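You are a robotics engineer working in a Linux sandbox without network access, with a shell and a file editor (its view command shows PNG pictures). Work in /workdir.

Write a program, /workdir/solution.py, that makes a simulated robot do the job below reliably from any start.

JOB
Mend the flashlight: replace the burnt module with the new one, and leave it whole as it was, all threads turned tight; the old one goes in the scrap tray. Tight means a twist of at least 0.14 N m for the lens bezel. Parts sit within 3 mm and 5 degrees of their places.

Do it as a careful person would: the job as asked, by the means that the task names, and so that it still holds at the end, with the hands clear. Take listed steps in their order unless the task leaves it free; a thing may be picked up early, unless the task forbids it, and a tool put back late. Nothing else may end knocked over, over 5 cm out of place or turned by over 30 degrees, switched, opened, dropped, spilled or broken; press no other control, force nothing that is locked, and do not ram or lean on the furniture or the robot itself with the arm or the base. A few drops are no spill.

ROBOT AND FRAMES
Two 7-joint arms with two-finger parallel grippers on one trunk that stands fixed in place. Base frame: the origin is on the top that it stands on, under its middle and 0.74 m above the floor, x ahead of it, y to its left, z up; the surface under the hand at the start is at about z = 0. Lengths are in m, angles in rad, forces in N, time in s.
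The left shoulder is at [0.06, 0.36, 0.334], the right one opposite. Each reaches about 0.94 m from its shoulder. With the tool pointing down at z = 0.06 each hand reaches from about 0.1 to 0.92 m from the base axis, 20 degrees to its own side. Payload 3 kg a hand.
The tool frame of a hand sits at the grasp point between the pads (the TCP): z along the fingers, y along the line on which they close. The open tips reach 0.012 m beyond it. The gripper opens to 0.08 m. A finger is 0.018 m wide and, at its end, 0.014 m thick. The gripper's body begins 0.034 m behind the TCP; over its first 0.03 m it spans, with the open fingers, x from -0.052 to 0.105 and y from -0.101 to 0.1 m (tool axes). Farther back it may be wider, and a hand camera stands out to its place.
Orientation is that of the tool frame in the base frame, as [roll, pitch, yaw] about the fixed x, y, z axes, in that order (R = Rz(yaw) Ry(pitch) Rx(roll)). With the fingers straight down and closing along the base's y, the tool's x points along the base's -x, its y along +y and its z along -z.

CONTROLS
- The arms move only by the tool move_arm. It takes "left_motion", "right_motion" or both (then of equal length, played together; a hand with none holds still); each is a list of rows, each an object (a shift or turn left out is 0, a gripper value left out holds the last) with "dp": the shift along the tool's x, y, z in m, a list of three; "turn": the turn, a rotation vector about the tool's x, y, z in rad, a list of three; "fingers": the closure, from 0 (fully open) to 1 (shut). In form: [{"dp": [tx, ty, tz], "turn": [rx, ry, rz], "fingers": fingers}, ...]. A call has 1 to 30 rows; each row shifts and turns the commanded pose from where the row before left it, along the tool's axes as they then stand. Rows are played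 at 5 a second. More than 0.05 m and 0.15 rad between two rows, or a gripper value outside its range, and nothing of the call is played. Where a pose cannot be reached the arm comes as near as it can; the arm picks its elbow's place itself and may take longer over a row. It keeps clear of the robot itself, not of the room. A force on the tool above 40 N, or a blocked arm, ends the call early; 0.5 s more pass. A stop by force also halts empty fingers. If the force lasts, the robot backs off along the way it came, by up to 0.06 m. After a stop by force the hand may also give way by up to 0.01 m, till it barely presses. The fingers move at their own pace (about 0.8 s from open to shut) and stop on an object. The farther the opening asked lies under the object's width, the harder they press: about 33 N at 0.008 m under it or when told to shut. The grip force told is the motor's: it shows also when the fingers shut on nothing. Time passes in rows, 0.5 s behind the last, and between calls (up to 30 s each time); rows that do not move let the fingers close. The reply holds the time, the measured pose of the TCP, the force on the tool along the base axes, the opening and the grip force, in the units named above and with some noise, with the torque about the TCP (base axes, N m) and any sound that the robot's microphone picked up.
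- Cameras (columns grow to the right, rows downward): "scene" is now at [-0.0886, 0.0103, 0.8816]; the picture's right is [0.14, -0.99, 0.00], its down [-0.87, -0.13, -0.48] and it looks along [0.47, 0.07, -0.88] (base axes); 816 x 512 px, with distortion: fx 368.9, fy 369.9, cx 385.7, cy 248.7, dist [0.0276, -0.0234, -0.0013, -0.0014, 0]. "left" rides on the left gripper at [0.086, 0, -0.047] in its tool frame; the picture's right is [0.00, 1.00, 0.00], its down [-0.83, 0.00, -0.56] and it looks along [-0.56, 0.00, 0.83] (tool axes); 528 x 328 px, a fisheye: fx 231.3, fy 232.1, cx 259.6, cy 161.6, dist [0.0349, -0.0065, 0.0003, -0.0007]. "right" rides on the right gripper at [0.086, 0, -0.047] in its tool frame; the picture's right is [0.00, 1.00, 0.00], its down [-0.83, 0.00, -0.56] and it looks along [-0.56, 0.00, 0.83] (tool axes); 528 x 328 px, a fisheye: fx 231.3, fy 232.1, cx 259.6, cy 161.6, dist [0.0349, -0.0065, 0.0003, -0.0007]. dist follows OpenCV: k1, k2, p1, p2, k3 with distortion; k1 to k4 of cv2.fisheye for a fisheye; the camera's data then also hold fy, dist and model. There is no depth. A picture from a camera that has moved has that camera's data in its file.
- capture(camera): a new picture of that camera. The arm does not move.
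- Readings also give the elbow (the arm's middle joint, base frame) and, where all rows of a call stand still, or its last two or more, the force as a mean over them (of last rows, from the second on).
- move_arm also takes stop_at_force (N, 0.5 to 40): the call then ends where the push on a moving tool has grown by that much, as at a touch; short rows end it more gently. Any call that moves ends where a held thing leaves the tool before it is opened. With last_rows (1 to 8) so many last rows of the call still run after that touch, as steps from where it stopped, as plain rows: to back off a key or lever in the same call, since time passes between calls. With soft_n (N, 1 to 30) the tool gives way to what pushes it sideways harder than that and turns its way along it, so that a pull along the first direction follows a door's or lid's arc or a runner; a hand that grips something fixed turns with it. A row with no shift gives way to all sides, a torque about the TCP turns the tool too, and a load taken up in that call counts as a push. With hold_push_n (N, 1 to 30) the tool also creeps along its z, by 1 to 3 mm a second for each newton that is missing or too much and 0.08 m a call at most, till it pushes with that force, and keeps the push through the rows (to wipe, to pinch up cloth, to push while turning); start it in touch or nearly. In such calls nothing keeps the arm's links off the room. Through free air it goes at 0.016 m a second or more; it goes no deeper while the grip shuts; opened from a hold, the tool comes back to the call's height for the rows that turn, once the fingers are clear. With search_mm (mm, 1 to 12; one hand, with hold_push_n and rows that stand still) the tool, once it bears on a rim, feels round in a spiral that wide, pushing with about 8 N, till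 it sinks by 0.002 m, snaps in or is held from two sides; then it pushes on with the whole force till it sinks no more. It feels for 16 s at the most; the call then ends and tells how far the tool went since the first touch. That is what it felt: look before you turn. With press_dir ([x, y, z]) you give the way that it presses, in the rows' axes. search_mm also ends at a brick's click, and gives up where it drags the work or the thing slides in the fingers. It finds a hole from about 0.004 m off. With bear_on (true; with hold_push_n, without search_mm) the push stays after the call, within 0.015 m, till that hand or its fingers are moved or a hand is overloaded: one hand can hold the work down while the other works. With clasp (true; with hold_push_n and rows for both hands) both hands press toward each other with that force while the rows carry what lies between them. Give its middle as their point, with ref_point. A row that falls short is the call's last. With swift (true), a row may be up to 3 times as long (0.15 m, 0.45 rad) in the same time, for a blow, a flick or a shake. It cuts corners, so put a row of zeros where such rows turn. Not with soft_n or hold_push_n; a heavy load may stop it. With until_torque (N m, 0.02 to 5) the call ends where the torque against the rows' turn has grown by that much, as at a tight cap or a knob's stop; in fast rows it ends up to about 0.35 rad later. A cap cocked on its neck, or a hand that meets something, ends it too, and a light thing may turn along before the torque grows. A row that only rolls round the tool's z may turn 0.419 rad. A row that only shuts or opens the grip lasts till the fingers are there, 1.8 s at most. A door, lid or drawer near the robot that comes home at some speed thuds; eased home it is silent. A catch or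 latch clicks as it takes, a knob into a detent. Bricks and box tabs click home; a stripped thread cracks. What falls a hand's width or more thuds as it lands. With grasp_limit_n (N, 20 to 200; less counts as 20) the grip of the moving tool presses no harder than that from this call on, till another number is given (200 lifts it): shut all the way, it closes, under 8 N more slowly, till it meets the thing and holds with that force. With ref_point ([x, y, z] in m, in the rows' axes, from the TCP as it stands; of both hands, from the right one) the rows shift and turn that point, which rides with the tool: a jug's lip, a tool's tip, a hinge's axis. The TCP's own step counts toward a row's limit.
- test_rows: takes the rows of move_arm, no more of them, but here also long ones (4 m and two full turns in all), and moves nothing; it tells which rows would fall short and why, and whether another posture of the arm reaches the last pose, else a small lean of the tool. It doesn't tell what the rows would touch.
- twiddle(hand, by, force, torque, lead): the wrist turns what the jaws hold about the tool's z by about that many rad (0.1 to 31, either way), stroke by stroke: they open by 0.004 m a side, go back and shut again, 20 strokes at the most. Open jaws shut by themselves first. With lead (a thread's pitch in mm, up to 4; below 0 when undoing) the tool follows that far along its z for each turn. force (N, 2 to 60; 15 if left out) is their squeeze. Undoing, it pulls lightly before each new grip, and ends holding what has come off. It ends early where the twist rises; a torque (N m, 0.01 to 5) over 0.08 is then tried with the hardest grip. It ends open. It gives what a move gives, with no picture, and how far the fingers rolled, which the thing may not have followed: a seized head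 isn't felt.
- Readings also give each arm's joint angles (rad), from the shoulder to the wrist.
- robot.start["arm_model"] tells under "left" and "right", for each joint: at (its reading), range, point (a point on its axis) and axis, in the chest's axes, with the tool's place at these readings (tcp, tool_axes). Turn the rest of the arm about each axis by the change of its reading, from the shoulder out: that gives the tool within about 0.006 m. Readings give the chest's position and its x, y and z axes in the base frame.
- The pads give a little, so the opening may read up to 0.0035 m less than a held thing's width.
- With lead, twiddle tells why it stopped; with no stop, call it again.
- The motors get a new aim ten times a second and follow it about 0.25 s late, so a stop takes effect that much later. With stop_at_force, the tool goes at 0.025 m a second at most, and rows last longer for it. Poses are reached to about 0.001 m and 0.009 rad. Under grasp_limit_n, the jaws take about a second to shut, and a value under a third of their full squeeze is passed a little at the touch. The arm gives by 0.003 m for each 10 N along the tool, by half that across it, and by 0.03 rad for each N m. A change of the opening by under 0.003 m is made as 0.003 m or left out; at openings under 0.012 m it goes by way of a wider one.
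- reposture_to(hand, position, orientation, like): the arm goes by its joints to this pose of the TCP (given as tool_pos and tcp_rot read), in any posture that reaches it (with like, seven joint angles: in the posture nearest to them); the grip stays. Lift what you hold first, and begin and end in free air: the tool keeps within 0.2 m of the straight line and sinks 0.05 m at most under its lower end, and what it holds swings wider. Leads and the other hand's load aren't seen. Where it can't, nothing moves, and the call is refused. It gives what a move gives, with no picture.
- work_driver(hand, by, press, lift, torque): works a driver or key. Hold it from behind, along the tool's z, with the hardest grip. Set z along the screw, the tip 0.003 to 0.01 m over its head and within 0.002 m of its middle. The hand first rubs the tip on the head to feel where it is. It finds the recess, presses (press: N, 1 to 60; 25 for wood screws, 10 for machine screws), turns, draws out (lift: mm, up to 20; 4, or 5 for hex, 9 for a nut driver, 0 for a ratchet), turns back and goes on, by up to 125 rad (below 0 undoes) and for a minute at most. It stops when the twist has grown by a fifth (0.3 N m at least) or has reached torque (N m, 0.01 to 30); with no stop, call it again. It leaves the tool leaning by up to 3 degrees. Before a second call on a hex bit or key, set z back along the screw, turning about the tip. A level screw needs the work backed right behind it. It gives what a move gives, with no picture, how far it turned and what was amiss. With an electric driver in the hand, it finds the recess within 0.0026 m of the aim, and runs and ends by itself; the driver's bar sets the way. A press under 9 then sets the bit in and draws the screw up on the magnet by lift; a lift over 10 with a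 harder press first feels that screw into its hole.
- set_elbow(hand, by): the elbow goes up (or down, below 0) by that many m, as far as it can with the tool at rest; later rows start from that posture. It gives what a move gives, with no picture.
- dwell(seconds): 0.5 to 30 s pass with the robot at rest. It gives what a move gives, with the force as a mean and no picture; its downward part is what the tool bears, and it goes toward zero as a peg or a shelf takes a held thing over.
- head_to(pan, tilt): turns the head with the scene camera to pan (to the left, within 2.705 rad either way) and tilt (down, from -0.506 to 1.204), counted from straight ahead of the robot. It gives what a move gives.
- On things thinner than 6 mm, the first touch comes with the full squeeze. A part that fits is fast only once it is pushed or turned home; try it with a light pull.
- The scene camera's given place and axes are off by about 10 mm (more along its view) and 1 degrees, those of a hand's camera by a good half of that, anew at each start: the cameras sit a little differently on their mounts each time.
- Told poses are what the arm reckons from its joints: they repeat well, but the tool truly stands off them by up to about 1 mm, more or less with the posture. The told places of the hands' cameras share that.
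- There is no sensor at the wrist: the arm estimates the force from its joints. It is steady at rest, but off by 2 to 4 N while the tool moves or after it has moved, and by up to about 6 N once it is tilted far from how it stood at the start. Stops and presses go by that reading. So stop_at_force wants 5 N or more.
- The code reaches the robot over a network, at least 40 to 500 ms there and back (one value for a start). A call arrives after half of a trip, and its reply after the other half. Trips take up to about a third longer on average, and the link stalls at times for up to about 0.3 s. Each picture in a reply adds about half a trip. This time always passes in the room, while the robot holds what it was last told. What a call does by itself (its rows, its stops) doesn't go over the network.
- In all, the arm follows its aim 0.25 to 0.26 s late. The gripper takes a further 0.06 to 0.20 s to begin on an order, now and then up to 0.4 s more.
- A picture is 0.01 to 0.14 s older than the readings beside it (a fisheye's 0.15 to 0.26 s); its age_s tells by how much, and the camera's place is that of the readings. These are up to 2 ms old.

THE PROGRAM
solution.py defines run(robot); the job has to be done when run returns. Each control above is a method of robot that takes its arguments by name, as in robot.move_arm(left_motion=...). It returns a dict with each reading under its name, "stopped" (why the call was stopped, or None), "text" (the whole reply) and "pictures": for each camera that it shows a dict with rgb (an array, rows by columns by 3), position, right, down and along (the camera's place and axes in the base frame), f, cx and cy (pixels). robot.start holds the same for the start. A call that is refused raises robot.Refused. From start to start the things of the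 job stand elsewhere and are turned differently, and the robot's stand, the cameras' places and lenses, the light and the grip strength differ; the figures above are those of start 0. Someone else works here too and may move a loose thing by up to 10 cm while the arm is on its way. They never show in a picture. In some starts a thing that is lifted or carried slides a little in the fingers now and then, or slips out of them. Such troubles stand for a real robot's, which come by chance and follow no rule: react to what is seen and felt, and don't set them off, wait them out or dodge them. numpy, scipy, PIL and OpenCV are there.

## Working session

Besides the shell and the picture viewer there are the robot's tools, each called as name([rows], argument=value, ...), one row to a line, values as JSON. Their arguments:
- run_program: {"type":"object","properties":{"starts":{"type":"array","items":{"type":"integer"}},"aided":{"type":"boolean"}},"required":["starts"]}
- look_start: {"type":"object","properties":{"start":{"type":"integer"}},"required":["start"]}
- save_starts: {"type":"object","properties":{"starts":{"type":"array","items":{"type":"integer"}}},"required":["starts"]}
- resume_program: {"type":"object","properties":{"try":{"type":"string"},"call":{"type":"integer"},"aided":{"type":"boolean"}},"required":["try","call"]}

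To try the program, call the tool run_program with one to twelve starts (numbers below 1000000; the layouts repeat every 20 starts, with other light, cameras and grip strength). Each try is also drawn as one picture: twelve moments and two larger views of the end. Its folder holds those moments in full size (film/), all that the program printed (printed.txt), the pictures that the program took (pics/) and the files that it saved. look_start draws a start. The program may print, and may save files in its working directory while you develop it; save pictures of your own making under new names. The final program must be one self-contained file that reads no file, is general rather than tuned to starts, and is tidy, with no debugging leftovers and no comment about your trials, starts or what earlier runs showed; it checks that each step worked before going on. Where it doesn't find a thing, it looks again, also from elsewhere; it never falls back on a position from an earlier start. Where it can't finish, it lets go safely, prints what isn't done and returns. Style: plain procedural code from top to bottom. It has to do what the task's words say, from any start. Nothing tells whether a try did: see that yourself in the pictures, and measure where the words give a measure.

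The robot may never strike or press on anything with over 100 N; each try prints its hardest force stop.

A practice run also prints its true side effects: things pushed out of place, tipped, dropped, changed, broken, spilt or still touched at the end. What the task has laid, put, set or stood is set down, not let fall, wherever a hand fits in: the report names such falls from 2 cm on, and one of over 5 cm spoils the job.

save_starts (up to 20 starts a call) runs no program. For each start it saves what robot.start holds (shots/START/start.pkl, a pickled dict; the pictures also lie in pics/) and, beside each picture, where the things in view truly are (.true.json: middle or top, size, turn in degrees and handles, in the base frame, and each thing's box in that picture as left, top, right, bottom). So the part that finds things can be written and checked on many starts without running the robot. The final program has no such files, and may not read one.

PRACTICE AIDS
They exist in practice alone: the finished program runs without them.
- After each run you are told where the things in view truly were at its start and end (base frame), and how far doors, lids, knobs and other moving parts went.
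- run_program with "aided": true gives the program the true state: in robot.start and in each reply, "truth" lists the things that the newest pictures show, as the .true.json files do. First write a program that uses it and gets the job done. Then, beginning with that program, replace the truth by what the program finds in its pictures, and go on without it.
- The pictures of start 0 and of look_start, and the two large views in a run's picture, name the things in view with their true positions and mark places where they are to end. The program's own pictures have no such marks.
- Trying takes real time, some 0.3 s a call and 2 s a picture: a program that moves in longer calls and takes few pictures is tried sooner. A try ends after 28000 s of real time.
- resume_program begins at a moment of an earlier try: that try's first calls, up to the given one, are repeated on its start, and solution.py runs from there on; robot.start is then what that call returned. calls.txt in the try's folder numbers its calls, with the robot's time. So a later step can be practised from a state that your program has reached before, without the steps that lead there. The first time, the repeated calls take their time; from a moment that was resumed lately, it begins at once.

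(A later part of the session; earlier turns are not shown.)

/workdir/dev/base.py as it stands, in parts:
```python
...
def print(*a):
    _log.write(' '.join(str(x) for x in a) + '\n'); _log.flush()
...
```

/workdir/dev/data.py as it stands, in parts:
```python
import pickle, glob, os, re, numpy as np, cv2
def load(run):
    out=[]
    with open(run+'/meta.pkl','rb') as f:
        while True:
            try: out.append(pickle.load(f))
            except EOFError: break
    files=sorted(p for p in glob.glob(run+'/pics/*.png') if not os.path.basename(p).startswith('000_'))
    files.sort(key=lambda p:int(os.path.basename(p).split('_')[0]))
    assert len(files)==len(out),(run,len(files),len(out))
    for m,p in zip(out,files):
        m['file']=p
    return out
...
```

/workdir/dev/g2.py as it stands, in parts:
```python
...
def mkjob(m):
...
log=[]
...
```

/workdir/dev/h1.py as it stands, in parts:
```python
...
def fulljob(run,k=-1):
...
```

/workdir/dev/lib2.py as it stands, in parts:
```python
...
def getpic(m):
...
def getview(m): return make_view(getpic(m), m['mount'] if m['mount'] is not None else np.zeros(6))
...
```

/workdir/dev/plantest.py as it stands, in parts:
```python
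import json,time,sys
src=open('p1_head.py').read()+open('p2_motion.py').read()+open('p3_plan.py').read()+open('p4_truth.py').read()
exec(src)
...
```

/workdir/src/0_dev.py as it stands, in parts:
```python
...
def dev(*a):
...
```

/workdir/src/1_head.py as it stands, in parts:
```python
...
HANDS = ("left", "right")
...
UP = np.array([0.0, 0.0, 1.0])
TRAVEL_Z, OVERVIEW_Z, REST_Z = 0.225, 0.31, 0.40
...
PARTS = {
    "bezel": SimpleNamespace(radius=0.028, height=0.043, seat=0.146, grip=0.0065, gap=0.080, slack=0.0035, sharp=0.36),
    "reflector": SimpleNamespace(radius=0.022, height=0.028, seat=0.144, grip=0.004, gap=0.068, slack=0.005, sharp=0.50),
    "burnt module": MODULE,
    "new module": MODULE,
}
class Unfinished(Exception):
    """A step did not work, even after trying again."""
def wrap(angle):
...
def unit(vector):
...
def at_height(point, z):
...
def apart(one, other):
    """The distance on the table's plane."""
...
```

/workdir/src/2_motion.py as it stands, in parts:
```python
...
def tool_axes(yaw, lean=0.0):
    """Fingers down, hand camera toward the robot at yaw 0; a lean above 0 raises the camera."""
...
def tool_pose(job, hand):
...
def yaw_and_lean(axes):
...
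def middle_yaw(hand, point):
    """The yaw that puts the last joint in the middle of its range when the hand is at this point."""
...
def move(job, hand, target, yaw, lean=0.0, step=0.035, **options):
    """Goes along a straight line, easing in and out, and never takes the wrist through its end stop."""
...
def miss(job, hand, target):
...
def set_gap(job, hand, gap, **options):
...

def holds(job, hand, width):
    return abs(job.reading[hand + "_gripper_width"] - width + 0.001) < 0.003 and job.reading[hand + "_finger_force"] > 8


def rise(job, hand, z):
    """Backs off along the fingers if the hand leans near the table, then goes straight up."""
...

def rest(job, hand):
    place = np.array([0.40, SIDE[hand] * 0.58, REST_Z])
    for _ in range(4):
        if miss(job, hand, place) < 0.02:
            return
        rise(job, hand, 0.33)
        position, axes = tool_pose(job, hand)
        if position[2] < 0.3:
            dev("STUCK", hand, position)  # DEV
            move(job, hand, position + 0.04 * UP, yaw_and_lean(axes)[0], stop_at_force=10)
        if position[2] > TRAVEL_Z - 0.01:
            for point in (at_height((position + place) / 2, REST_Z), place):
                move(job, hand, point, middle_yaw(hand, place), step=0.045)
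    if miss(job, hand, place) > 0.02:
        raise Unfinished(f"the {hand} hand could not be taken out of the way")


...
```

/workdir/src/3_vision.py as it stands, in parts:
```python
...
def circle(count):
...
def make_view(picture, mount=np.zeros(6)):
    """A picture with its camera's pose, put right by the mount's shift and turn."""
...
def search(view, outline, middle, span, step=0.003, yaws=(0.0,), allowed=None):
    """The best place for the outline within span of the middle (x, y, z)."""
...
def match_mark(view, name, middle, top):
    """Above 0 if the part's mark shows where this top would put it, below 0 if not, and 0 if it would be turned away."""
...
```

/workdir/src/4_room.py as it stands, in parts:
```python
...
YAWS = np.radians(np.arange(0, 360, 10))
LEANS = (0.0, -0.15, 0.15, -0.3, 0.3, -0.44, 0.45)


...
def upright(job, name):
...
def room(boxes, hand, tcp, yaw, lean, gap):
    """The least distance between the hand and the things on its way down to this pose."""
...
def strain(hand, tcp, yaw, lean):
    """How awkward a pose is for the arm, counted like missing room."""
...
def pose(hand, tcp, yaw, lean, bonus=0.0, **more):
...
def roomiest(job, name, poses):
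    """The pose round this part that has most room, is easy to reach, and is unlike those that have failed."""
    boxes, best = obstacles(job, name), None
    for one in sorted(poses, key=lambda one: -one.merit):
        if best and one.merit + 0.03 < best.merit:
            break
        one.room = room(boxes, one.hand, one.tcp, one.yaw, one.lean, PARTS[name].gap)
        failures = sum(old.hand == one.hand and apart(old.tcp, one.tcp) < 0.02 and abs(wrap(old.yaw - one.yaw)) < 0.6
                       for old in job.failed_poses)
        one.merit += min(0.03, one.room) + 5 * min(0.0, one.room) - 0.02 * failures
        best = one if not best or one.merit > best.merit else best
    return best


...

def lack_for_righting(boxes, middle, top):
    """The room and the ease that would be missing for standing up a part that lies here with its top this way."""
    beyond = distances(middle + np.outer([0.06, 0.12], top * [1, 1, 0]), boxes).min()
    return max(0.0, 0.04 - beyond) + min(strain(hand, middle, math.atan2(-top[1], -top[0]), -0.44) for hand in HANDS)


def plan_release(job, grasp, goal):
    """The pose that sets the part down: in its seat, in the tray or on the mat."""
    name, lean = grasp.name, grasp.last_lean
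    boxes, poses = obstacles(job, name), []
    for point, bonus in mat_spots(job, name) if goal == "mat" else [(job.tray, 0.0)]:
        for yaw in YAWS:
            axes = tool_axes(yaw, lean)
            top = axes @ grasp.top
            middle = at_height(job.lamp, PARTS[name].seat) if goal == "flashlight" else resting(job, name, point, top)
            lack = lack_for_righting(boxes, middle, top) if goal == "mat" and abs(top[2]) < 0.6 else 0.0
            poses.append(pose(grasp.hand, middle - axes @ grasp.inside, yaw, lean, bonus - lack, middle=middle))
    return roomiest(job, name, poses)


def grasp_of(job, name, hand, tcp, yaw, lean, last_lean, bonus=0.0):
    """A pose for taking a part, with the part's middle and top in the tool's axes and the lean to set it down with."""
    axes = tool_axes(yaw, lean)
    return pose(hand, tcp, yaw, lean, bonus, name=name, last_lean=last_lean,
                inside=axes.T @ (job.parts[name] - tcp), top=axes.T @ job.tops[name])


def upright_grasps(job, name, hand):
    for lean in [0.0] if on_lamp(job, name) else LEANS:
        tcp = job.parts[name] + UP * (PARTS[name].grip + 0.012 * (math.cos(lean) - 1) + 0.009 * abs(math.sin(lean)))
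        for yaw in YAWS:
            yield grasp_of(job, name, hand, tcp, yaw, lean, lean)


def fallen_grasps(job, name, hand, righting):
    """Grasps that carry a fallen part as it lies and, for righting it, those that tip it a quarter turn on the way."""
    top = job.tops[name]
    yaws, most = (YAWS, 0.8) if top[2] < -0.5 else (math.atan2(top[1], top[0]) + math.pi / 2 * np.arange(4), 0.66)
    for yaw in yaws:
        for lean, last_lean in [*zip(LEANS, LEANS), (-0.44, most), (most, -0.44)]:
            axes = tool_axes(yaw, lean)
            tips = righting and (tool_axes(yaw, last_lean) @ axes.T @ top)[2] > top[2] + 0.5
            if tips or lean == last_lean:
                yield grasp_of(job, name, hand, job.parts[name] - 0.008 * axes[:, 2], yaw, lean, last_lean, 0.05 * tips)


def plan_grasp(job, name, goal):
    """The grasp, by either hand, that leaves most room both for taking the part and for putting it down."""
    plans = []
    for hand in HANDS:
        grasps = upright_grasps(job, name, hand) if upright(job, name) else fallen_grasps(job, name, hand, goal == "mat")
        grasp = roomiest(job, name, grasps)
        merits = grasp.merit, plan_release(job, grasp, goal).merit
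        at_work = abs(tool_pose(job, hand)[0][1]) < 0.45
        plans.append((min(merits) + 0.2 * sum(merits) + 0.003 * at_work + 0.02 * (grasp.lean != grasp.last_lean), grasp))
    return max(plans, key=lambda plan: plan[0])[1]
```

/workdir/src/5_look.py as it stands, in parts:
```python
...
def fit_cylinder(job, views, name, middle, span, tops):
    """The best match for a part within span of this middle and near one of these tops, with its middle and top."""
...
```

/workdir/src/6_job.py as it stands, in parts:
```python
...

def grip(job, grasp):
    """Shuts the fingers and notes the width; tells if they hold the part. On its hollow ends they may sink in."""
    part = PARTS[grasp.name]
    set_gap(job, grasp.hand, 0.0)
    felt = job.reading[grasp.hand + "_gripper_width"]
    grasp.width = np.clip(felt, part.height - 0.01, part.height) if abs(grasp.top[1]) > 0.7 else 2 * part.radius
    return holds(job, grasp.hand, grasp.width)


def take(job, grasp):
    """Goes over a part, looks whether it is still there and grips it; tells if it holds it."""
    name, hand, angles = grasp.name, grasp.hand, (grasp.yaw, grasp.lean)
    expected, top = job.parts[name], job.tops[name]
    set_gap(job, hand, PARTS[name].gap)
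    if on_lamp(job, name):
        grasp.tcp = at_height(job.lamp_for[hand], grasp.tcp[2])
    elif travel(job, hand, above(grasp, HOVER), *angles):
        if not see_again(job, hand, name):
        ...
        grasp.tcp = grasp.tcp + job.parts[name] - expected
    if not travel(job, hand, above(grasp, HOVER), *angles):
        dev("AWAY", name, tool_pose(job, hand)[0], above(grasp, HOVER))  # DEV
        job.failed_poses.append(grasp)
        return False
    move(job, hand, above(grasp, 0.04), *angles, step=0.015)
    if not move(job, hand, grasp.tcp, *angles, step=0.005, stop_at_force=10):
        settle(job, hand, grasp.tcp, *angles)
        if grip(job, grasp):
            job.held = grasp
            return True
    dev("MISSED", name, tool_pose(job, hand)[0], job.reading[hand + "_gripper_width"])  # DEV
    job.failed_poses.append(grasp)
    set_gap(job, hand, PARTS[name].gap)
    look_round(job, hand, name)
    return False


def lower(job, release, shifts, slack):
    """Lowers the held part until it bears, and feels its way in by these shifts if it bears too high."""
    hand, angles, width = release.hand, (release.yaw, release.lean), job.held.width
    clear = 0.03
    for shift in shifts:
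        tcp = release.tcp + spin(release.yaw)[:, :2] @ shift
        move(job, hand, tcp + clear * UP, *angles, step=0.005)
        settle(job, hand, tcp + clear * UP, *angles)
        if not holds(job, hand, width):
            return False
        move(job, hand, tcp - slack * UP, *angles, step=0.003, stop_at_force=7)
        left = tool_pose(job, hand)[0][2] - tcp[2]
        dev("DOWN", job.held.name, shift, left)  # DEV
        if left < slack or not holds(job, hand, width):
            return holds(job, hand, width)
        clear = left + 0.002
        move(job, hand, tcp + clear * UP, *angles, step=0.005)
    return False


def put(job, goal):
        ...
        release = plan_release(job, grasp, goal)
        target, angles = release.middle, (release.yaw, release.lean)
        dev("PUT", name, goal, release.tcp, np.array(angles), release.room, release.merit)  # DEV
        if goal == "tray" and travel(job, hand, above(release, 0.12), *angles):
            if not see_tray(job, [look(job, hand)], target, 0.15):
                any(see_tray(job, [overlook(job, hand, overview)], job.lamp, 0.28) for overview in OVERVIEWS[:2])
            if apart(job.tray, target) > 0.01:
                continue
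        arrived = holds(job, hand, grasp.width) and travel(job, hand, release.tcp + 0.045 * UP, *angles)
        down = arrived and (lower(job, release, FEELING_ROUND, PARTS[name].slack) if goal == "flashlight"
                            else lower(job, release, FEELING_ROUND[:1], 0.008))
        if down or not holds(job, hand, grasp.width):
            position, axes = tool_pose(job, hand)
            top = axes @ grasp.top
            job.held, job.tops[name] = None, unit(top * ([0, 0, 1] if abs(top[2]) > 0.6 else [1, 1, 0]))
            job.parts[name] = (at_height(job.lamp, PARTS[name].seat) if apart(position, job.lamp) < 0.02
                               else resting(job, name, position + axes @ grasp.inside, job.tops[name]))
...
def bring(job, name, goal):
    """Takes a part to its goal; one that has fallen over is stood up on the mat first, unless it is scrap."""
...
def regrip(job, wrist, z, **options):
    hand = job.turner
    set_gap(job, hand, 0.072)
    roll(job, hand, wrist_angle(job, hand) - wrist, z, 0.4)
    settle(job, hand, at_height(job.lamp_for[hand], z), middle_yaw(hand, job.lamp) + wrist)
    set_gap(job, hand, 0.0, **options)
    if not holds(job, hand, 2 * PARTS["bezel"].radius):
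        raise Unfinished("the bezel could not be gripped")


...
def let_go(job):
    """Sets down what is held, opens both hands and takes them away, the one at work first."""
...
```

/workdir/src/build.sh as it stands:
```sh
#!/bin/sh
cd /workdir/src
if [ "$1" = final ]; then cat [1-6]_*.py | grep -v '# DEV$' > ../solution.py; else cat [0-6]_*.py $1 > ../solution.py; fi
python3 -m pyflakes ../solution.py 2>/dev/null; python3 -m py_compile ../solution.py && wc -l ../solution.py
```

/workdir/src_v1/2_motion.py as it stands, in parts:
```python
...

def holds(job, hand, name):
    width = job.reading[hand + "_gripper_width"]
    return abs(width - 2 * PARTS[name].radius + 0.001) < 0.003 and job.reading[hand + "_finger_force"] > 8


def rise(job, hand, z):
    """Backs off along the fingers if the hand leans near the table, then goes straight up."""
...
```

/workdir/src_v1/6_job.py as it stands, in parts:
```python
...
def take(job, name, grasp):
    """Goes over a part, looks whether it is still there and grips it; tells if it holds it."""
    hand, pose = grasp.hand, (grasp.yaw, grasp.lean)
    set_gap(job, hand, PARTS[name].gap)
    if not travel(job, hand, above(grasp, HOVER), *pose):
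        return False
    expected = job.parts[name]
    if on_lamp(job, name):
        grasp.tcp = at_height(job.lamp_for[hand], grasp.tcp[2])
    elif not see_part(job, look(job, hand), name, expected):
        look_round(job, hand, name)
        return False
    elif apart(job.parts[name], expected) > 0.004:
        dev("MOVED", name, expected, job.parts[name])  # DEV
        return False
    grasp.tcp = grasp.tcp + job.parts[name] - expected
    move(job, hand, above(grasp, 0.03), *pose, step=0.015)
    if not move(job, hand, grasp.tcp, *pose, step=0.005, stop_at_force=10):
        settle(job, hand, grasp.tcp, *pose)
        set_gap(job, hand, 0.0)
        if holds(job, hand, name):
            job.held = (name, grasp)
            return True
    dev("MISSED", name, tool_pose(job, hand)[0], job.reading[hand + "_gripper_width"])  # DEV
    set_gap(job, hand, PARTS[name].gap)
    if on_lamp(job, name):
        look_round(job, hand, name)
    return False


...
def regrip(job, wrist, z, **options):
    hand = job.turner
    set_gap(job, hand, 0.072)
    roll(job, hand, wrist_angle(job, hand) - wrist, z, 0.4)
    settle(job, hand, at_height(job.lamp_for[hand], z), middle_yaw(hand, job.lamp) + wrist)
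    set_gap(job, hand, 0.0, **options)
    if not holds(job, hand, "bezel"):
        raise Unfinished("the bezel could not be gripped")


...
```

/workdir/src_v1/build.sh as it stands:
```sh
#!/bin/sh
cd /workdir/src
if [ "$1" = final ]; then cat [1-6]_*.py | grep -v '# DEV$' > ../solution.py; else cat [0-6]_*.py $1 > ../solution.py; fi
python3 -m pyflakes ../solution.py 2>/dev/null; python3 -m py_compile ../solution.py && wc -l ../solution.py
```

View /workdir/my/s1.png

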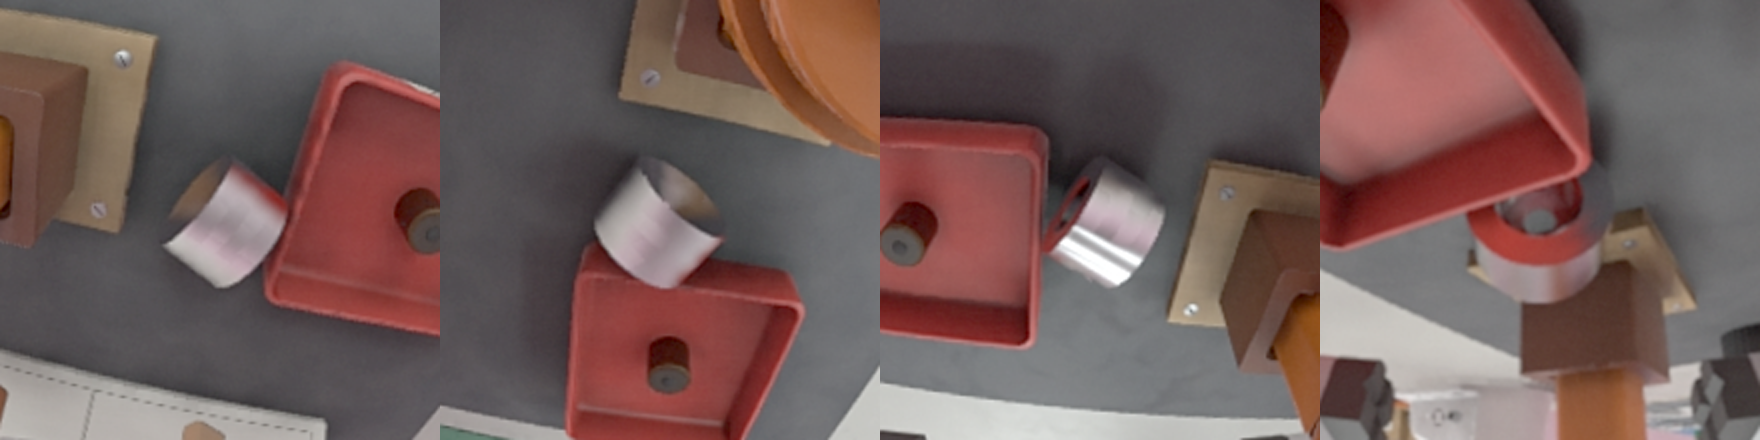

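```bash
cd /workdir/src; python3 - <<'EOF'
import re
p='4_room.py'; s=open(p).read()
old=s[s.index('def lack_for_righting'):s.index('def plan_release')]
new='''def lack_for_righting(boxes, name, middle, top):
    """The room and the ease that would be missing for standing up a part that lies here with its top this way."""
    yaw = math.atan2(-top[1], -top[0])
    hand = min(HANDS, key=lambda hand: strain(hand, middle, yaw, BACK_LEAN))
    free = room(boxes, hand, middle - FALLEN_GRIP * tool_axes(yaw, BACK_LEAN)[:, 2], yaw, BACK_LEAN, PARTS[name].gap)
    return 3 * max(0.0, 0.015 - free) + strain(hand, middle, yaw, BACK_LEAN)


'''
s=s.replace(old,new)
s=s.replace("lack_for_righting(boxes, middle, top) if","lack_for_righting(boxes, name, middle, top) if")
s=s.replace("LEANS = (0.0, -0.15, 0.15, -0.3, 0.3, -0.44, 0.45)\n","BACK_LEAN, FALLEN_GRIP = -0.44, 0.008\nLEANS = (0.0, -0.15, 0.15, -0.3, 0.3, BACK_LEAN, 0.45)\n")
s=s.replace("""        failures = sum(old.hand == one.hand and apart(old.tcp, one.tcp) < 0.02 and abs(wrap(old.yaw - one.yaw)) < 0.6
                       for old in job.failed_poses)
        one.merit += min(0.03, one.room) + 5 * min(0.0, one.room) - 0.02 * failures
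""","""        failures = sum(0.03 if old.hand == one.hand else 0.01 for old in job.failed_poses if apart(old.tcp, one.tcp) < 0.02
                       and abs(wrap(old.yaw - one.yaw)) < 0.3 and abs(old.lean - one.lean) < 0.2)
        one.merit += min(0.03, one.room) + 10 * min(0.0, one.room - 0.004) - failures
""")
old=s[s.index('def fallen_grasps'):s.index('def plan_grasp')]
new='''def fallen_grasps(job, name, hand, righting):
    """Grasps that carry a fallen part as it lies and, for righting it, those that tip it a quarter turn on the way.
    In a tight place the fingers may come askew and square the part up as they shut."""
    top = job.tops[name]
    yaws, most = (YAWS, 0.8) if top[2] < -0.5 else (math.atan2(top[1], top[0]) + math.pi / 2 * np.arange(4), 0.66)
    for yaw in yaws:
        for lean, last_lean in [*zip(LEANS, LEANS), (BACK_LEAN, most), (most, BACK_LEAN)]:
            held_top = tool_axes(yaw, lean).T @ top
            tips = righting and (tool_axes(yaw, last_lean) @ held_top)[2] > top[2] + 0.5
            for askew in [0.0] if tips else [0.0, -0.2, 0.2, -0.4, 0.4] if lean == last_lean else []:
                tcp = job.parts[name] - FALLEN_GRIP * tool_axes(yaw + askew, lean)[:, 2]
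                yield grasp_of(job, name, hand, tcp, yaw + askew, lean, last_lean, held_top, 0.05 * tips - 0.08 * abs(askew))


'''
s=s.replace(old,new)
s=s.replace('''def grasp_of(job, name, hand, tcp, yaw, lean, last_lean, bonus=0.0):
    """A pose for taking a part, with the part's middle and top in the tool's axes and the lean to set it down with."""
    axes = tool_axes(yaw, lean)
    return pose(hand, tcp, yaw, lean, bonus, name=name, last_lean=last_lean,
                inside=axes.T @ (job.parts[name] - tcp), top=axes.T @ job.tops[name])
''','''def grasp_of(job, name, hand, tcp, yaw, lean, last_lean, top, bonus=0.0):
    """A pose for taking a part, with the lean to set it down with and the part's top and middle in the tool's axes."""
    inside = tool_axes(yaw, lean).T @ (job.parts[name] - tcp)
    return pose(hand, tcp, yaw, lean, bonus, name=name, last_lean=last_lean, top=top, inside=inside)
''')
s=s.replace("yield grasp_of(job, name, hand, tcp, yaw, lean, lean)","yield grasp_of(job, name, hand, tcp, yaw, lean, lean, tool_axes(yaw, lean).T @ UP)")
open(p,'w').write(s)
EOF
cd ../dev; cat > h3.py <<'EOF'
from h1 import *
for run,n,goal in [('024_start23','new module','mat'),('024_start29','new module','mat'),('024_start28','reflector','mat'),('024_start0','burnt module','tray')]:
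    j=fulljob(run); print(run,j.parts[n].round(3),j.tops[n].round(2))
    for k in range(4):
        t=time.time(); g=plan_grasp(j,n,goal); r=plan_release(j,g,goal); top=tool_axes(r.yaw,r.lean)@g.top
        print('  ',g.hand,round(g.yaw,2),g.lean,g.last_lean,'room %.3f merit %.3f'%(g.room,g.merit),'->',r.middle.round(3),top.round(2),'room %.3f merit %.3f'%(r.room,r.merit),'%.1fs'%(time.time()-t))
        j.parts[n]=r.middle; j.tops[n]=unit(top*([0,0,1] if abs(top[2])>0.6 else [1,1,0]))
        if top[2]>0.6 or goal=='tray': break
EOF
python3 h3.py
```

```text
024_start23 [0.235 0.07  0.013] [-0. -1.  0.]
   right 3.14 0.0 0.0 room 0.032 merit 0.029 -> [0.225 0.119 0.013] [ 0.17 -0.98  0.  ] room 0.033 merit -0.007 6.9s
   right 1.75 -0.44 0.66 room 0.009 merit 0.050 -> [0.235 0.019 0.017] [ 0.   -0.45  0.89] room 0.023 merit -0.003 3.6s
024_start29 [ 0.414 -0.08   0.013] [ 0.17 -0.99  0.  ]
   right 0.17 0.15 0.15 room 0.028 merit 0.023 -> [0.255 0.189 0.013] [0.64 0.77 0.  ] room 0.030 merit -0.010 6.9s
   right 4.01 -0.44 0.66 room 0.009 merit 0.049 -> [0.255 0.139 0.017] [-0.29 -0.35  0.89] room 0.006 merit -0.008 4.2s
024_start28 [0.342 0.064 0.024] [0.26 0.97 0.  ]
   left 4.45 0.0 0.0 room 0.010 merit 0.008 -> [ 0.245 -0.17   0.024] [ 0.64 -0.77  0.  ] room 0.024 merit 0.008 6.6s
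   left 2.27 -0.44 0.66 room 0.019 merit 0.058 -> [ 0.245 -0.17   0.024] [-0.35  0.29  0.89] room 0.030 merit 0.012 2.5s
024_start0 [ 0.516 -0.106  0.013] [0.73 0.68 0.  ]
   right 0.35 -0.15 -0.15 room 0.001 merit -0.065 -> [0.357 0.14  0.017] [-0.64  0.77 -0.  ] room 0.025 merit 0.022 1.9s
```

```bash
cd /workdir/dev; cat > h4.py <<'EOF'
from g2 import *
import os,collections
# every close picture of a lying part whose true top is known from the recovery's end
for run in sorted(glob.glob('/workdir/runs/02[3-4]_start*')):
    M=load(run); out=[]; last=None
    for m in M:
        if not m['truth'] or not ('inspect' in m['tag'] or 'see_again' in m['tag']): continue
        n=m['step'][0]; T=[t for t in m['truth'] if t['name'].endswith(n)]
        if not T or abs(T[0]['tilt']-90)>8: continue
        t=T[0]; c=np.array(t['centre']); v=getview(m)
        if apart(v.eye,c)>0.16: continue
        j=mkjob(m); tops=[np.append(w,0.) for w in circle(24)[:12]]
        key=(n,tuple(np.round(c,2)))
        if key!=last: out.append([n,c,t['yaw'],[]]); last=key
        if len(out[-1][3])<5: out[-1][3].append((m,v))
    for n,c,yaw,L in out[:4]:
        j=mkjob(L[0][0]); s,mid,top=fit_cylinder(j,[v for _,v in L],n,c,0.004,[np.append(w,0.) for w in circle(24)[:12]])
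        print(run[-11:],n[:6],'%.2f'%s,'top %.0f yaw %.0f'%(math.degrees(math.atan2(top[1],top[0])),yaw),*[m['tag'][0]+'%+.2f'%(match_mark(v,n,mid,top)-match_mark(v,n,mid,-top)) for m,v in L])
EOF
python3 h4.py
```

```text
/023_start1 reflec 0.51 top 0 yaw -90 i+0.07 i+0.00 i+0.40 i+0.06 i+0.00
/023_start1 reflec 0.51 top 179 yaw -85 s+0.00 s+0.00 s+0.00 s+0.00
/023_start1 reflec 0.60 top 94 yaw -85 s-0.08 s+0.00 s+0.00 s+0.00 s+0.00
023_start11 new mo 0.71 top 95 yaw -177 i+0.00 i-0.02 i+0.17 i+0.00 s-0.06
023_start11 new mo 0.59 top 128 yaw -140 i+0.00 i+0.03 i+0.00 s+0.00
023_start11 new mo 0.77 top 10 yaw -81 i+0.00 i+0.00 i-0.08 s-0.12
023_start25 burnt  0.69 top 150 yaw -120 i+0.18 i+0.00 i+0.00 s+0.00
023_start25 burnt  0.87 top 150 yaw -120 s+0.00
/024_start0 burnt  0.61 top 43 yaw 134 i+0.00 i+0.04 i+0.00 s+0.00 i+0.00
024_start23 new mo 0.80 top 125 yaw 32 i+0.00 i+0.33 i+0.00 i-0.07 s+0.00
024_start23 new mo 0.88 top 95 yaw -180 i+0.00 i-0.09 i+0.00 s+0.00
024_start23 new mo 0.86 top 88 yaw -180 i+0.00 i-0.07 i+0.00 s+0.00
024_start23 new mo 0.85 top 95 yaw 179 i+0.00 i-0.09 i+0.00 s+0.00 i+0.00
024_start26 bezel 0.66 top 52 yaw -39 i+0.00 i+0.00 i-0.13 s-0.14
024_start27 burnt  0.68 top 152 yaw 62 i+0.07 i+0.00 i+0.00 s+0.03
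024_start27 burnt  0.94 top 32 yaw -60 s+0.02
024_start28 reflec 0.77 top 62 yaw 153 i+0.00 i+0.00 i+0.00 s+0.01 i+0.00
024_start28 reflec 0.73 top 65 yaw 154 i+0.00 i+0.00 i-0.24 s+0.03 i+0.00
024_start29 new mo 0.81 top 144 yaw -128 i+0.00 i+0.02 i+0.00 i+0.10 s+0.00
024_start29 new mo 0.83 top 98 yaw 9 i-0.11 i+0.00 i+0.00 s+0.00
024_start29 new mo 0.77 top 98 yaw 10 i-0.05 i-0.03 i+0.00 s+0.00 i-0.11
024_start29 new mo 0.79 top 98 yaw 10 i+0.00 i-0.03 i+0.00 s+0.00
```

```bash
cd /workdir; head -5 runs/024_start28/calls.txt | cut -c1-160; cat > src/x_resume.py <<'EOF'


def run(robot):
    states = _pk.load(open("/workdir/dev/states.pkl", "rb"))
    st = min(states, key=lambda s: abs(s["t"] - robot.start["t"]))
    job = SimpleNamespace(robot=robot, reading=robot.start, failed_poses=[], held=None, **st["job"])
    job.first_views = {h: [make_view(p, job.mounts[h]) for p in ps] for h, ps in job.first_views.items()}
    ALL = [("bezel", "mat"), ("reflector", "mat"), ("burnt module", "tray"), ("new module", "flashlight"), ("reflector", "flashlight"), ("bezel", "flashlight")]
    try:
        for step in ALL[ALL.index(st["step"]):][:1]:
            bring(job, *step)
        print("step done")
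    except Unfinished as t:
        print("Stopped", t)
    let_go(job)
EOF
cat > dev/mkstate.py <<'EOF'
from h1 import *
import re
S=[]
for a in sys.argv[1:]:
    run,nth=a.split(':'); M=load('/workdir/runs/'+run); L=open('/workdir/runs/%s/log.txt'%run).read().split('\n')
    f=[i for i,l in enumerate(L) if l.startswith('FORCED')][int(nth)]
    b=[i for i,l in enumerate(L) if l.startswith('BRING') and i>f][0]
    k=[i for i,m in enumerate(M) if i>=sum(l.startswith('  pic') for l in L[:b])][0]
    t=float([l for l in L[:b] if l.startswith('   mv')][-1].split()[2])
    j=fulljob(run,k); d=dict(j.__dict__); d.pop('reading'); d.pop('failed_poses')
    d['mounts']={m['camera']:m['mount'] for m in M if m['mount'] is not None}
    d['first_views']={h:[getpic(m) for m in M if m['camera']==h and m['tag']=='overlook/<listcomp>' or m['camera']==h and m['tag']=='overlook/calibrate'][:2] for h in HANDS}
    txt='\n'.join(L); d['lamp_for']={h:np.array([float(x) for x in re.search(r'MOUNT %s \[[^\]]*\] \[([^\]]*)\]'%h,txt).group(1).split()][:2]) for h in HANDS}
    C=open('/workdir/runs/%s/calls.txt'%run).read().split('\n')
    print(run,t,M[k]['step'],[len(v) for v in d['first_views'].values()],[c[:60] for c in C if re.search(r'\b%.1f\b'%t,c)])
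    S.append(dict(t=t,job=d,step=M[k]['step']))
pickle.dump(S,open('states.pkl','wb'))
EOF
cd dev; python3 mkstate.py 024_start23:-1 024_start28:0 024_start29:1 024_start0:0; grep -c FORCED ../runs/024_start{23,28,29,0}/log.txt
```

```text
1 0.8 s move_arm
2 2.9 s move_arm
3 5.0 s move_arm
4 6.9 s move_arm
5 8.7 s move_arm
024_start23 415.2 ('new module', 'flashlight') [2, 2] ['186 415.2 s move_arm']
024_start28 354.0 ('reflector', 'flashlight') [2, 2] ['190 354.0 s move_arm']
024_start29 402.2 ('new module', 'flashlight') [2, 2] ['217 402.2 s move_arm']
024_start0 273.7 ('burnt module', 'tray') [2, 2] ['155 273.7 s move_arm']
../runs/024_start23/log.txt:1
../runs/024_start28/log.txt:1
../runs/024_start29/log.txt:2
../runs/024_start0/log.txt:1
```

```bash
cd /workdir/src; ./build.sh x_resume.py
```

```text
1107 ../solution.py
```

resume_program(try="024_start23", call=186, aided=true)

```text
start 23: the program ran to its end; ended at 641 s after 91 calls; force stops 0; side effects: none; picture: runs/025_start23/film.png
truly, at the start (base frame, m): new module middle [0.384, -0.104, 0.013], turned -23.0 degrees; reflector middle [0.325, -0.03, 0.144], turned -90.0 degrees; lens bezel middle [0.325, -0.03, 0.142], turned -90.0 degrees; burnt module middle [0.325, -0.03, 0.131], turned -90.0 degrees; scrap tray top [0.337, 0.153, 0.006], turned -80.0 degrees; flashlight leaflet middle [0.553, -0.003, 0.135], turned -81.0 degrees; flashlight middle [0.325, -0.03, 0.071], turned -90.0 degrees; carton of reflectors middle [0.59, -0.435, 0.075], turned -94.0 degrees; brass thumb nut middle [0.44, 0.34, 0.009], turned -90.0 degrees; scrap tray middle [0.337, 0.153, 0.016], turned -80.0 degrees; short led strip middle [0.309, 0.312, 0.027], turned 180.0 degrees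; short led strip middle [0.309, 0.343, 0.027], turned 180.0 degrees; short led strip middle [0.309, 0.374, 0.027], turned 180.0 degrees; brass thumb nut middle [0.44, 0.415, 0.009], turned -90.0 degrees; short led strip middle [0.309, 0.405, 0.027], turned 180.0 degrees; short led strip middle [0.309, 0.436, 0.027], turned 180.0 degrees
truly, at the end (base frame, m): new module middle [0.325, -0.03, 0.131], turned 85.0 degrees; reflector middle [0.264, -0.18, 0.016], turned -140.0 degrees; lens bezel middle [0.384, -0.22, 0.023], turned -131.0 degrees; burnt module middle [0.335, 0.153, 0.017], turned -109.0 degrees; scrap tray top [0.337, 0.153, 0.006], turned -80.0 degrees; red work lamp middle [0.365, -0.67, 0.028], turned -90.0 degrees; pressure bar middle [0.365, 0.492, 0.009], turned 0.0 degrees; jig leaflet middle [0.634, 0.69, 0.135], turned -90.0 degrees; carton of reflectors middle [0.59, -0.435, 0.075], turned -94.0 degrees; short led strip middle [0.309, 0.436, 0.027], turned 180.0 degrees; yellow work lamp middle [0.365, -0.775, 0.028], turned -90.0 degrees; short led strip middle [0.309, 0.405, 0.027], turned 180.0 degrees; brass thumb nut middle [0.44, 0.415, 0.009], turned -90.0 degrees; short led strip middle [0.309, 0.374, 0.027], turned 180.0 degrees
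step done
```

resume_program(try="024_start28", call=190, aided=true)

```text
start 28: the program crashed; ended at 389 s after 14 calls; force stops 0; side effects: none; picture: runs/026_start28/film.png
truly, at the start (base frame, m): new module middle [0.326, -0.158, 0.013], turned 73.0 degrees; reflector middle [0.325, -0.03, 0.144], turned -90.0 degrees; lens bezel middle [0.325, -0.03, 0.142], turned -90.0 degrees; burnt module middle [0.325, -0.03, 0.131], turned -90.0 degrees; scrap tray top [0.321, 0.148, 0.006], turned -89.0 degrees; carton of reflectors middle [0.59, -0.435, 0.075], turned -94.0 degrees; flashlight leaflet middle [0.565, -0.046, 0.135], turned -91.0 degrees; brass thumb nut middle [0.44, 0.34, 0.009], turned -90.0 degrees; scrap tray middle [0.321, 0.148, 0.016], turned -89.0 degrees; short led strip middle [0.309, 0.312, 0.027], turned 180.0 degrees; flashlight middle [0.325, -0.03, 0.071], turned -90.0 degrees; short led strip middle [0.309, 0.343, 0.027], turned 180.0 degrees; brass thumb nut middle [0.44, 0.415, 0.009], turned -90.0 degrees; short led strip middle [0.309, 0.374, 0.027], turned 180.0 degrees; short led strip middle [0.309, 0.405, 0.027], turned 180.0 degrees; short led strip middle [0.309, 0.436, 0.027], turned 180.0 degrees
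truly, at the end (base frame, m): new module middle [0.325, -0.03, 0.131], turned -157.0 degrees; reflector middle [0.342, 0.066, 0.024], turned 153.0 degrees; lens bezel middle [0.394, -0.21, 0.023], turned -50.0 degrees; burnt module middle [0.322, 0.149, 0.017], turned -79.0 degrees; scrap tray top [0.321, 0.149, 0.006], turned -89.0 degrees; scrap tray middle [0.321, 0.149, 0.016], turned -89.0 degrees; flashlight middle [0.325, -0.03, 0.071], turned -89.0 degrees; flashlight leaflet middle [0.565, -0.046, 0.135], turned -91.0 degrees; red work lamp middle [0.365, -0.67, 0.028], turned -90.0 degrees; carton of reflectors middle [0.59, -0.435, 0.075], turned -94.0 degrees; yellow work lamp middle [0.365, -0.775, 0.028], turned -90.0 degrees; pressure bar middle [0.365, 0.492, 0.009], turned 0.0 degrees
Traceback (most recent call last):
  File "solution.py", line 1103, in run
    bring(job, *step)
    ~~~~~^^^^^^^^^^^^
  File "solution.py", line 963, in bring
    if not take(job, grasp):
           ~~~~^^^^^^^^^^^^
  File "solution.py", line 881, in take
    look_round(job, hand, name)
    ~~~~~~~~~~^^^^^^^^^^^^^^^^^
  File "solution.py", line 801, in look_round
    if any(inspect(job, name, place) for place in changed_places(job, hand, name)):
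                                                  ~~~~~~~~~~~~~~^^^^^^^^^^^^^^^^^
  File "solution.py", line 787, in changed_places
    now, before = (colours(view, project(view, job.mat + 0.008 * UP)) + 10 for view in (overlook(job, hand, overview), first))
                                                                                        ~~~~~~~~^^^^^^^^^^^^^^^^^^^^^
  File "solution.py", line 638, in overlook
    travel(job, hand, at_height(job.middle + [x, y], z), yaw, lean)
                                ^^^^^^^^^^
AttributeError: 'types.SimpleNamespace' object has no attribute 'middle'
```

resume_program(try="024_start29", call=217, aided=true)

```text
start 29: the program ran to its end; ended at 591 s after 94 calls; force stops 0; side effects: none; picture: runs/027_start29/film.png
truly, at the start (base frame, m): new module middle [0.282, -0.056, 0.013], turned 17.0 degrees; reflector middle [0.325, 0.02, 0.144], turned -90.0 degrees; lens bezel middle [0.325, 0.02, 0.142], turned -90.0 degrees; burnt module middle [0.325, 0.02, 0.131], turned -90.0 degrees; scrap tray top [0.374, 0.172, 0.006], turned -96.0 degrees; flashlight leaflet middle [0.576, 0.006, 0.135], turned -93.0 degrees; scrap tray middle [0.374, 0.172, 0.016], turned -96.0 degrees; carton of reflectors middle [0.59, -0.385, 0.075], turned -94.0 degrees; flashlight middle [0.325, 0.02, 0.071], turned -90.0 degrees; brass thumb nut middle [0.44, 0.39, 0.009], turned -90.0 degrees; short led strip middle [0.309, 0.362, 0.027], turned 180.0 degrees; short led strip middle [0.309, 0.393, 0.027], turned 180.0 degrees; short led strip middle [0.309, 0.424, 0.027], turned 180.0 degrees; brass thumb nut middle [0.44, 0.465, 0.009], turned -90.0 degrees; short led strip middle [0.309, 0.455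, 0.027], turned 180.0 degrees; short led strip middle [0.309, 0.486, 0.027], turned 180.0 degrees
truly, at the end (base frame, m): new module middle [0.325, 0.02, 0.131], turned -137.0 degrees; reflector middle [0.245, -0.19, 0.016], turned -49.0 degrees; lens bezel middle [0.376, -0.214, 0.023], turned -101.0 degrees; burnt module middle [0.37, 0.172, 0.017], turned -49.0 degrees; scrap tray top [0.374, 0.172, 0.006], turned -96.0 degrees; red work lamp middle [0.365, -0.62, 0.028], turned -90.0 degrees; pressure bar middle [0.365, 0.542, 0.009], turned 0.0 degrees; short led strip middle [0.309, 0.486, 0.027], turned 180.0 degrees; yellow work lamp middle [0.365, -0.725, 0.028], turned -90.0 degrees; short led strip middle [0.309, 0.455, 0.027], turned 180.0 degrees; brass thumb nut middle [0.44, 0.465, 0.009], turned -90.0 degrees; short led strip middle [0.309, 0.424, 0.027], turned 180.0 degrees; jig leaflet middle [0.634, 0.74, 0.135], turned -90.0 degrees; carton of reflectors middle [0.59, -0.385, 0.075], turned -94.0 degrees; short led strip middle [0.309, 0.393, 0.027], turned 180.0 degrees; brass thumb nut middle [0.44, 0.39, 0.009], turned -90.0 degrees
step done
```

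resume_program(try="024_start0", call=155, aided=true)

```text
start 0: the program ran to its end; ended at 330 s after 31 calls; force stops 0; side effects: none; picture: runs/028_start0/film.png
truly, at the start (base frame, m): new module middle [0.45, 0.044, 0.013], turned 136.0 degrees; reflector middle [0.325, -0.03, 0.144], turned -90.0 degrees; lens bezel middle [0.325, -0.03, 0.142], turned -90.0 degrees; burnt module middle [0.325, -0.03, 0.131], turned -90.0 degrees; scrap tray top [0.358, 0.127, 0.006], turned -78.0 degrees; carton of reflectors middle [0.59, -0.435, 0.075], turned -94.0 degrees; flashlight leaflet middle [0.619, -0.011, 0.135], turned -85.0 degrees; brass thumb nut middle [0.44, 0.34, 0.009], turned -90.0 degrees; brass thumb nut middle [0.44, 0.415, 0.009], turned -90.0 degrees
truly, at the end (base frame, m): new module middle [0.45, 0.044, 0.013], turned 136.0 degrees; reflector middle [0.336, -0.23, 0.016], turned -90.0 degrees; lens bezel middle [0.435, -0.16, 0.023], turned -120.0 degrees; burnt module middle [0.355, 0.138, 0.017], turned -141.0 degrees; scrap tray top [0.356, 0.141, 0.006], turned -82.0 degrees; red work lamp middle [0.365, -0.67, 0.028], turned -90.0 degrees; pressure bar middle [0.365, 0.492, 0.009], turned 0.0 degrees; carton of reflectors middle [0.59, -0.435, 0.075], turned -94.0 degrees; jig leaflet middle [0.634, 0.69, 0.135], turned -90.0 degrees; short led strip middle [0.31, 0.436, 0.027], turned 180.0 degrees; yellow work lamp middle [0.365, -0.775, 0.028], turned -90.0 degrees; short led strip middle [0.31, 0.405, 0.027], turned 180.0 degrees; brass thumb nut middle [0.44, 0.415, 0.009], turned -90.0 degrees; short led strip middle [0.31, 0.374, 0.027], turned 180.0 degrees
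step done
```

```bash
cd /workdir/dev; grep -v '   mv' ../runs/026_start28/log.txt | cut -c1-200; python3 - <<'EOF'
from lib2 import *
M=load('/workdir/runs/024_start0'); last=None
for i,m in enumerate(M):
    T=[t for t in m['truth'] or [] if t['name']=='scrap tray' and 'centre' in t]
    if T and (T[0]['centre'],T[0]['yaw'])!=last: last=(T[0]['centre'],T[0]['yaw']); print(i,m['tag'],m['read']['t'],last)
EOF
sed -i "s/d\['mounts'\]=/d['middle']=M[1]['lamp']; d['mounts']=/" mkstate.py; python3 mkstate.py 024_start28:0
```

```text
BRING reflector flashlight left [0.343  0.0667 0.0319] 4.6288 -0.15 -0.15 0.0252 -0.0125
  pic left see_again/take new  [0.325, -0.03, 0.131] 0 | refl [0.342, 0.066, 0.024] 90 | lens [0.394, -0.21, 0.023] 0 | burn [0.322, 0.149, 0.017] 0
CYLINDER reflector 1 [0.3419 0.0675 0.024 ] [0.5   0.866 0.   ] 0.61449695
MISSED reflector [0.3424 0.0689 0.0319] 0.0496
LOOK ROUND reflector
1 overlook/calibrate 14.5 ([0.358, 0.127, 0.016], -78.0)
15 put/put 228.7 ([0.356, 0.141, 0.016], -82.0)
024_start28 354.0 ('reflector', 'flashlight') [2, 2] ['190 354.0 s move_arm']
```

```bash
cd /workdir/src; python3 - <<'EOF'
def sub(p,pairs):
    s=open(p).read()
    for a,b in pairs:
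        assert a in s,(p,a); s=s.replace(a,b)
    open(p,'w').write(s)
sub('2_motion.py',[('''def holds(job, hand, width):
    return abs(job.reading[hand + "_gripper_width"] - width + 0.001) < 0.003 and job.reading[hand + "_finger_force"] > 8
''','''def holds(job, hand, name):
    """Tells if the fingers press on something as wide as the part. A fallen one may lie any way between them."""
    part = PARTS[name]
    least, most = [2 * part.radius] * 2 if upright(job, name) else (part.height - 0.01, math.hypot(2 * part.radius, part.height))
    return least - 0.004 < job.reading[hand + "_gripper_width"] < most + 0.002 and job.reading[hand + "_finger_force"] > 8
'''),
('''    for _ in range(4):
        if miss(job, hand, place) < 0.02:
            return
        rise(job, hand, 0.33)
        position, axes = tool_pose(job, hand)
        if position[2] < 0.3:
            dev("STUCK", hand, position)  # DEV
            move(job, hand, position + 0.04 * UP, yaw_and_lean(axes)[0], stop_at_force=10)
        if position[2] > TRAVEL_Z - 0.01:
            for point in (at_height((position + place) / 2, REST_Z), place):
                move(job, hand, point, middle_yaw(hand, place), step=0.045)
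    if miss(job, hand, place) > 0.02:
        raise Unfinished(f"the {hand} hand could not be taken out of the way")
''','''    tries = 0
    while miss(job, hand, place) > 0.02:
        tries += 1
        if tries > 4:
            raise Unfinished(f"the {hand} hand could not be taken out of the way")
        rise(job, hand, 0.33)
        position, axes = tool_pose(job, hand)
        if position[2] < 0.3:  # a leaning hand may be held down by the arm's limits: set it upright
            dev("STUCK", hand, position)  # DEV
            move(job, hand, position + 0.04 * UP, yaw_and_lean(axes)[0], stop_at_force=10)
        if position[2] > TRAVEL_Z - 0.01:
            for point in (at_height((position + place) / 2, REST_Z), place):
                move(job, hand, point, middle_yaw(hand, place), step=0.045)
'''),
('def rest(job, hand):\n','def rest(job, hand):\n    """Parks the hand high up on its own side."""\n')])
s=open('6_job.py').read(); old=s[s.index('def grip(job'):s.index('def take(')]
sub('6_job.py',[(old,''),
('''        if grip(job, grasp):
''','''        set_gap(job, hand, 0.0)
        if holds(job, hand, name):
'''),
('hand, angles, width = release.hand, (release.yaw, release.lean), job.held.width','name, hand, angles = job.held.name, release.hand, (release.yaw, release.lean)'),
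('holds(job, hand, width)','holds(job, hand, name)'),('holds(job, hand, grasp.width)','holds(job, hand, name)'),
('holds(job, hand, 2 * PARTS["bezel"].radius)','holds(job, hand, "bezel")')])
EOF
grep -n "width" 6_job.py; ./build.sh x_resume.py
```

```text
31:    dev("MISSED", name, tool_pose(job, hand)[0], job.reading[hand + "_gripper_width"])  # DEV
1103 ../solution.py
```

resume_program(try="024_start28", call=190, aided=true)

```text
start 28: the program ran to its end; ended at 863 s after 235 calls; force stops 0; side effects: none; picture: runs/029_start28/film.png
truly, at the start (base frame, m): new module middle [0.326, -0.158, 0.013], turned 73.0 degrees; reflector middle [0.325, -0.03, 0.144], turned -90.0 degrees; lens bezel middle [0.325, -0.03, 0.142], turned -90.0 degrees; burnt module middle [0.325, -0.03, 0.131], turned -90.0 degrees; scrap tray top [0.321, 0.148, 0.006], turned -89.0 degrees; carton of reflectors middle [0.59, -0.435, 0.075], turned -94.0 degrees; flashlight leaflet middle [0.565, -0.046, 0.135], turned -91.0 degrees; brass thumb nut middle [0.44, 0.34, 0.009], turned -90.0 degrees; scrap tray middle [0.321, 0.148, 0.016], turned -89.0 degrees; short led strip middle [0.309, 0.312, 0.027], turned 180.0 degrees; flashlight middle [0.325, -0.03, 0.071], turned -90.0 degrees; short led strip middle [0.309, 0.343, 0.027], turned 180.0 degrees; brass thumb nut middle [0.44, 0.415, 0.009], turned -90.0 degrees; short led strip middle [0.309, 0.374, 0.027], turned 180.0 degrees; short led strip middle [0.309, 0.405, 0.027], turned 180.0 degrees; short led strip middle [0.309, 0.436, 0.027], turned 180.0 degrees
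truly, at the end (base frame, m): new module middle [0.325, -0.031, 0.131], turned -157.0 degrees; reflector middle [0.325, -0.031, 0.144], turned 142.0 degrees; lens bezel middle [0.394, -0.21, 0.023], turned -50.0 degrees; burnt module middle [0.322, 0.149, 0.017], turned -79.0 degrees; scrap tray top [0.321, 0.149, 0.006], turned -89.0 degrees; red work lamp middle [0.365, -0.67, 0.028], turned -90.0 degrees; pressure bar middle [0.365, 0.492, 0.009], turned 0.0 degrees; carton of reflectors middle [0.59, -0.435, 0.075], turned -94.0 degrees; jig leaflet middle [0.634, 0.69, 0.135], turned -90.0 degrees; short led strip middle [0.309, 0.436, 0.027], turned 180.0 degrees; short led strip middle [0.309, 0.405, 0.027], turned 180.0 degrees; yellow work lamp middle [0.365, -0.775, 0.028], turned -90.0 degrees; brass thumb nut middle [0.44, 0.415, 0.009], turned -90.0 degrees; short led strip middle [0.309, 0.374, 0.027], turned 180.0 degrees
step done
```

```bash
cd /workdir; grep -E '^(BRING|INSPECT|MISSED|LOST|MOVED|AWAY|STUCK|SEATED)' runs/029_start28/log.txt | sed 's/  */ /g' | cut -c1-120; cd src; ./build.sh
```

```text
BRING reflector flashlight left [0.343 0.0667 0.0319] 4.6288 -0.15 -0.15 0.0252 -0.0125
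MOVED reflector [0.3429 0.0655 0.024 ] [0.3449 0.0615 0.024 ]
BRING reflector flashlight left [0.3451 0.0627 0.0319] 4.5888 -0.15 -0.15 0.0239 0.0185
MOVED reflector [0.3449 0.0615 0.024 ] [0.3429 0.0655 0.024 ]
BRING reflector flashlight left [0.343 0.0667 0.0319] 4.6288 -0.15 -0.15 0.0252 -0.0125
INSPECT reflector [ 0.2447 -0.1706 0.024 ] [-0.2972 0.9548 0. ] -0.7795 0.72042197
BRING reflector flashlight left [ 0.2447 -0.1706 0.032 ] -1.269 0.0 0.0 0.0356 0.0292
INSPECT reflector [ 0.2463 -0.1714 0.024 ] [-0.6483 0.7614 0. ] -0.5254 0.7267391
BRING reflector flashlight left [ 0.2486 -0.174 0.0312] 2.2762 -0.44 0.66 0.0197 0.059
INSPECT reflector [ 0.2507 -0.1763 0.016 ] [0. 0. 1.] -0.6954 0.7747745
BRING reflector flashlight left [ 0.2533 -0.1785 0.0232] 2.4435 -0.44 0.8 0.0124 0.0518
INSPECT reflector [ 0.2414 -0.1837 0.024 ] [-0.6483 0.7614 0. ] 1.355 0.7102837
BRING reflector flashlight left [ 0.2414 -0.1837 0.032 ] 3.847 0.0 0.0 0.0366 0.0296
INSPECT reflector [ 0.2608 -0.2153 0.024 ] [-0.6483 0.7614 0. ] 1.0622 0.68043596
BRING reflector flashlight left [ 0.2586 -0.2127 0.0312] 5.4178 -0.44 0.66 0.0079 0.0444
INSPECT reflector [ 0.2511 -0.1783 0.016 ] [0. 0. 1.] 0.2696 0.7767601
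BRING reflector flashlight left [ 0.2511 -0.1783 0.0212] 3.4907 0.15 0.15 0.0438 0.0262
SEATED reflector 0.767
1088 ../solution.py
```

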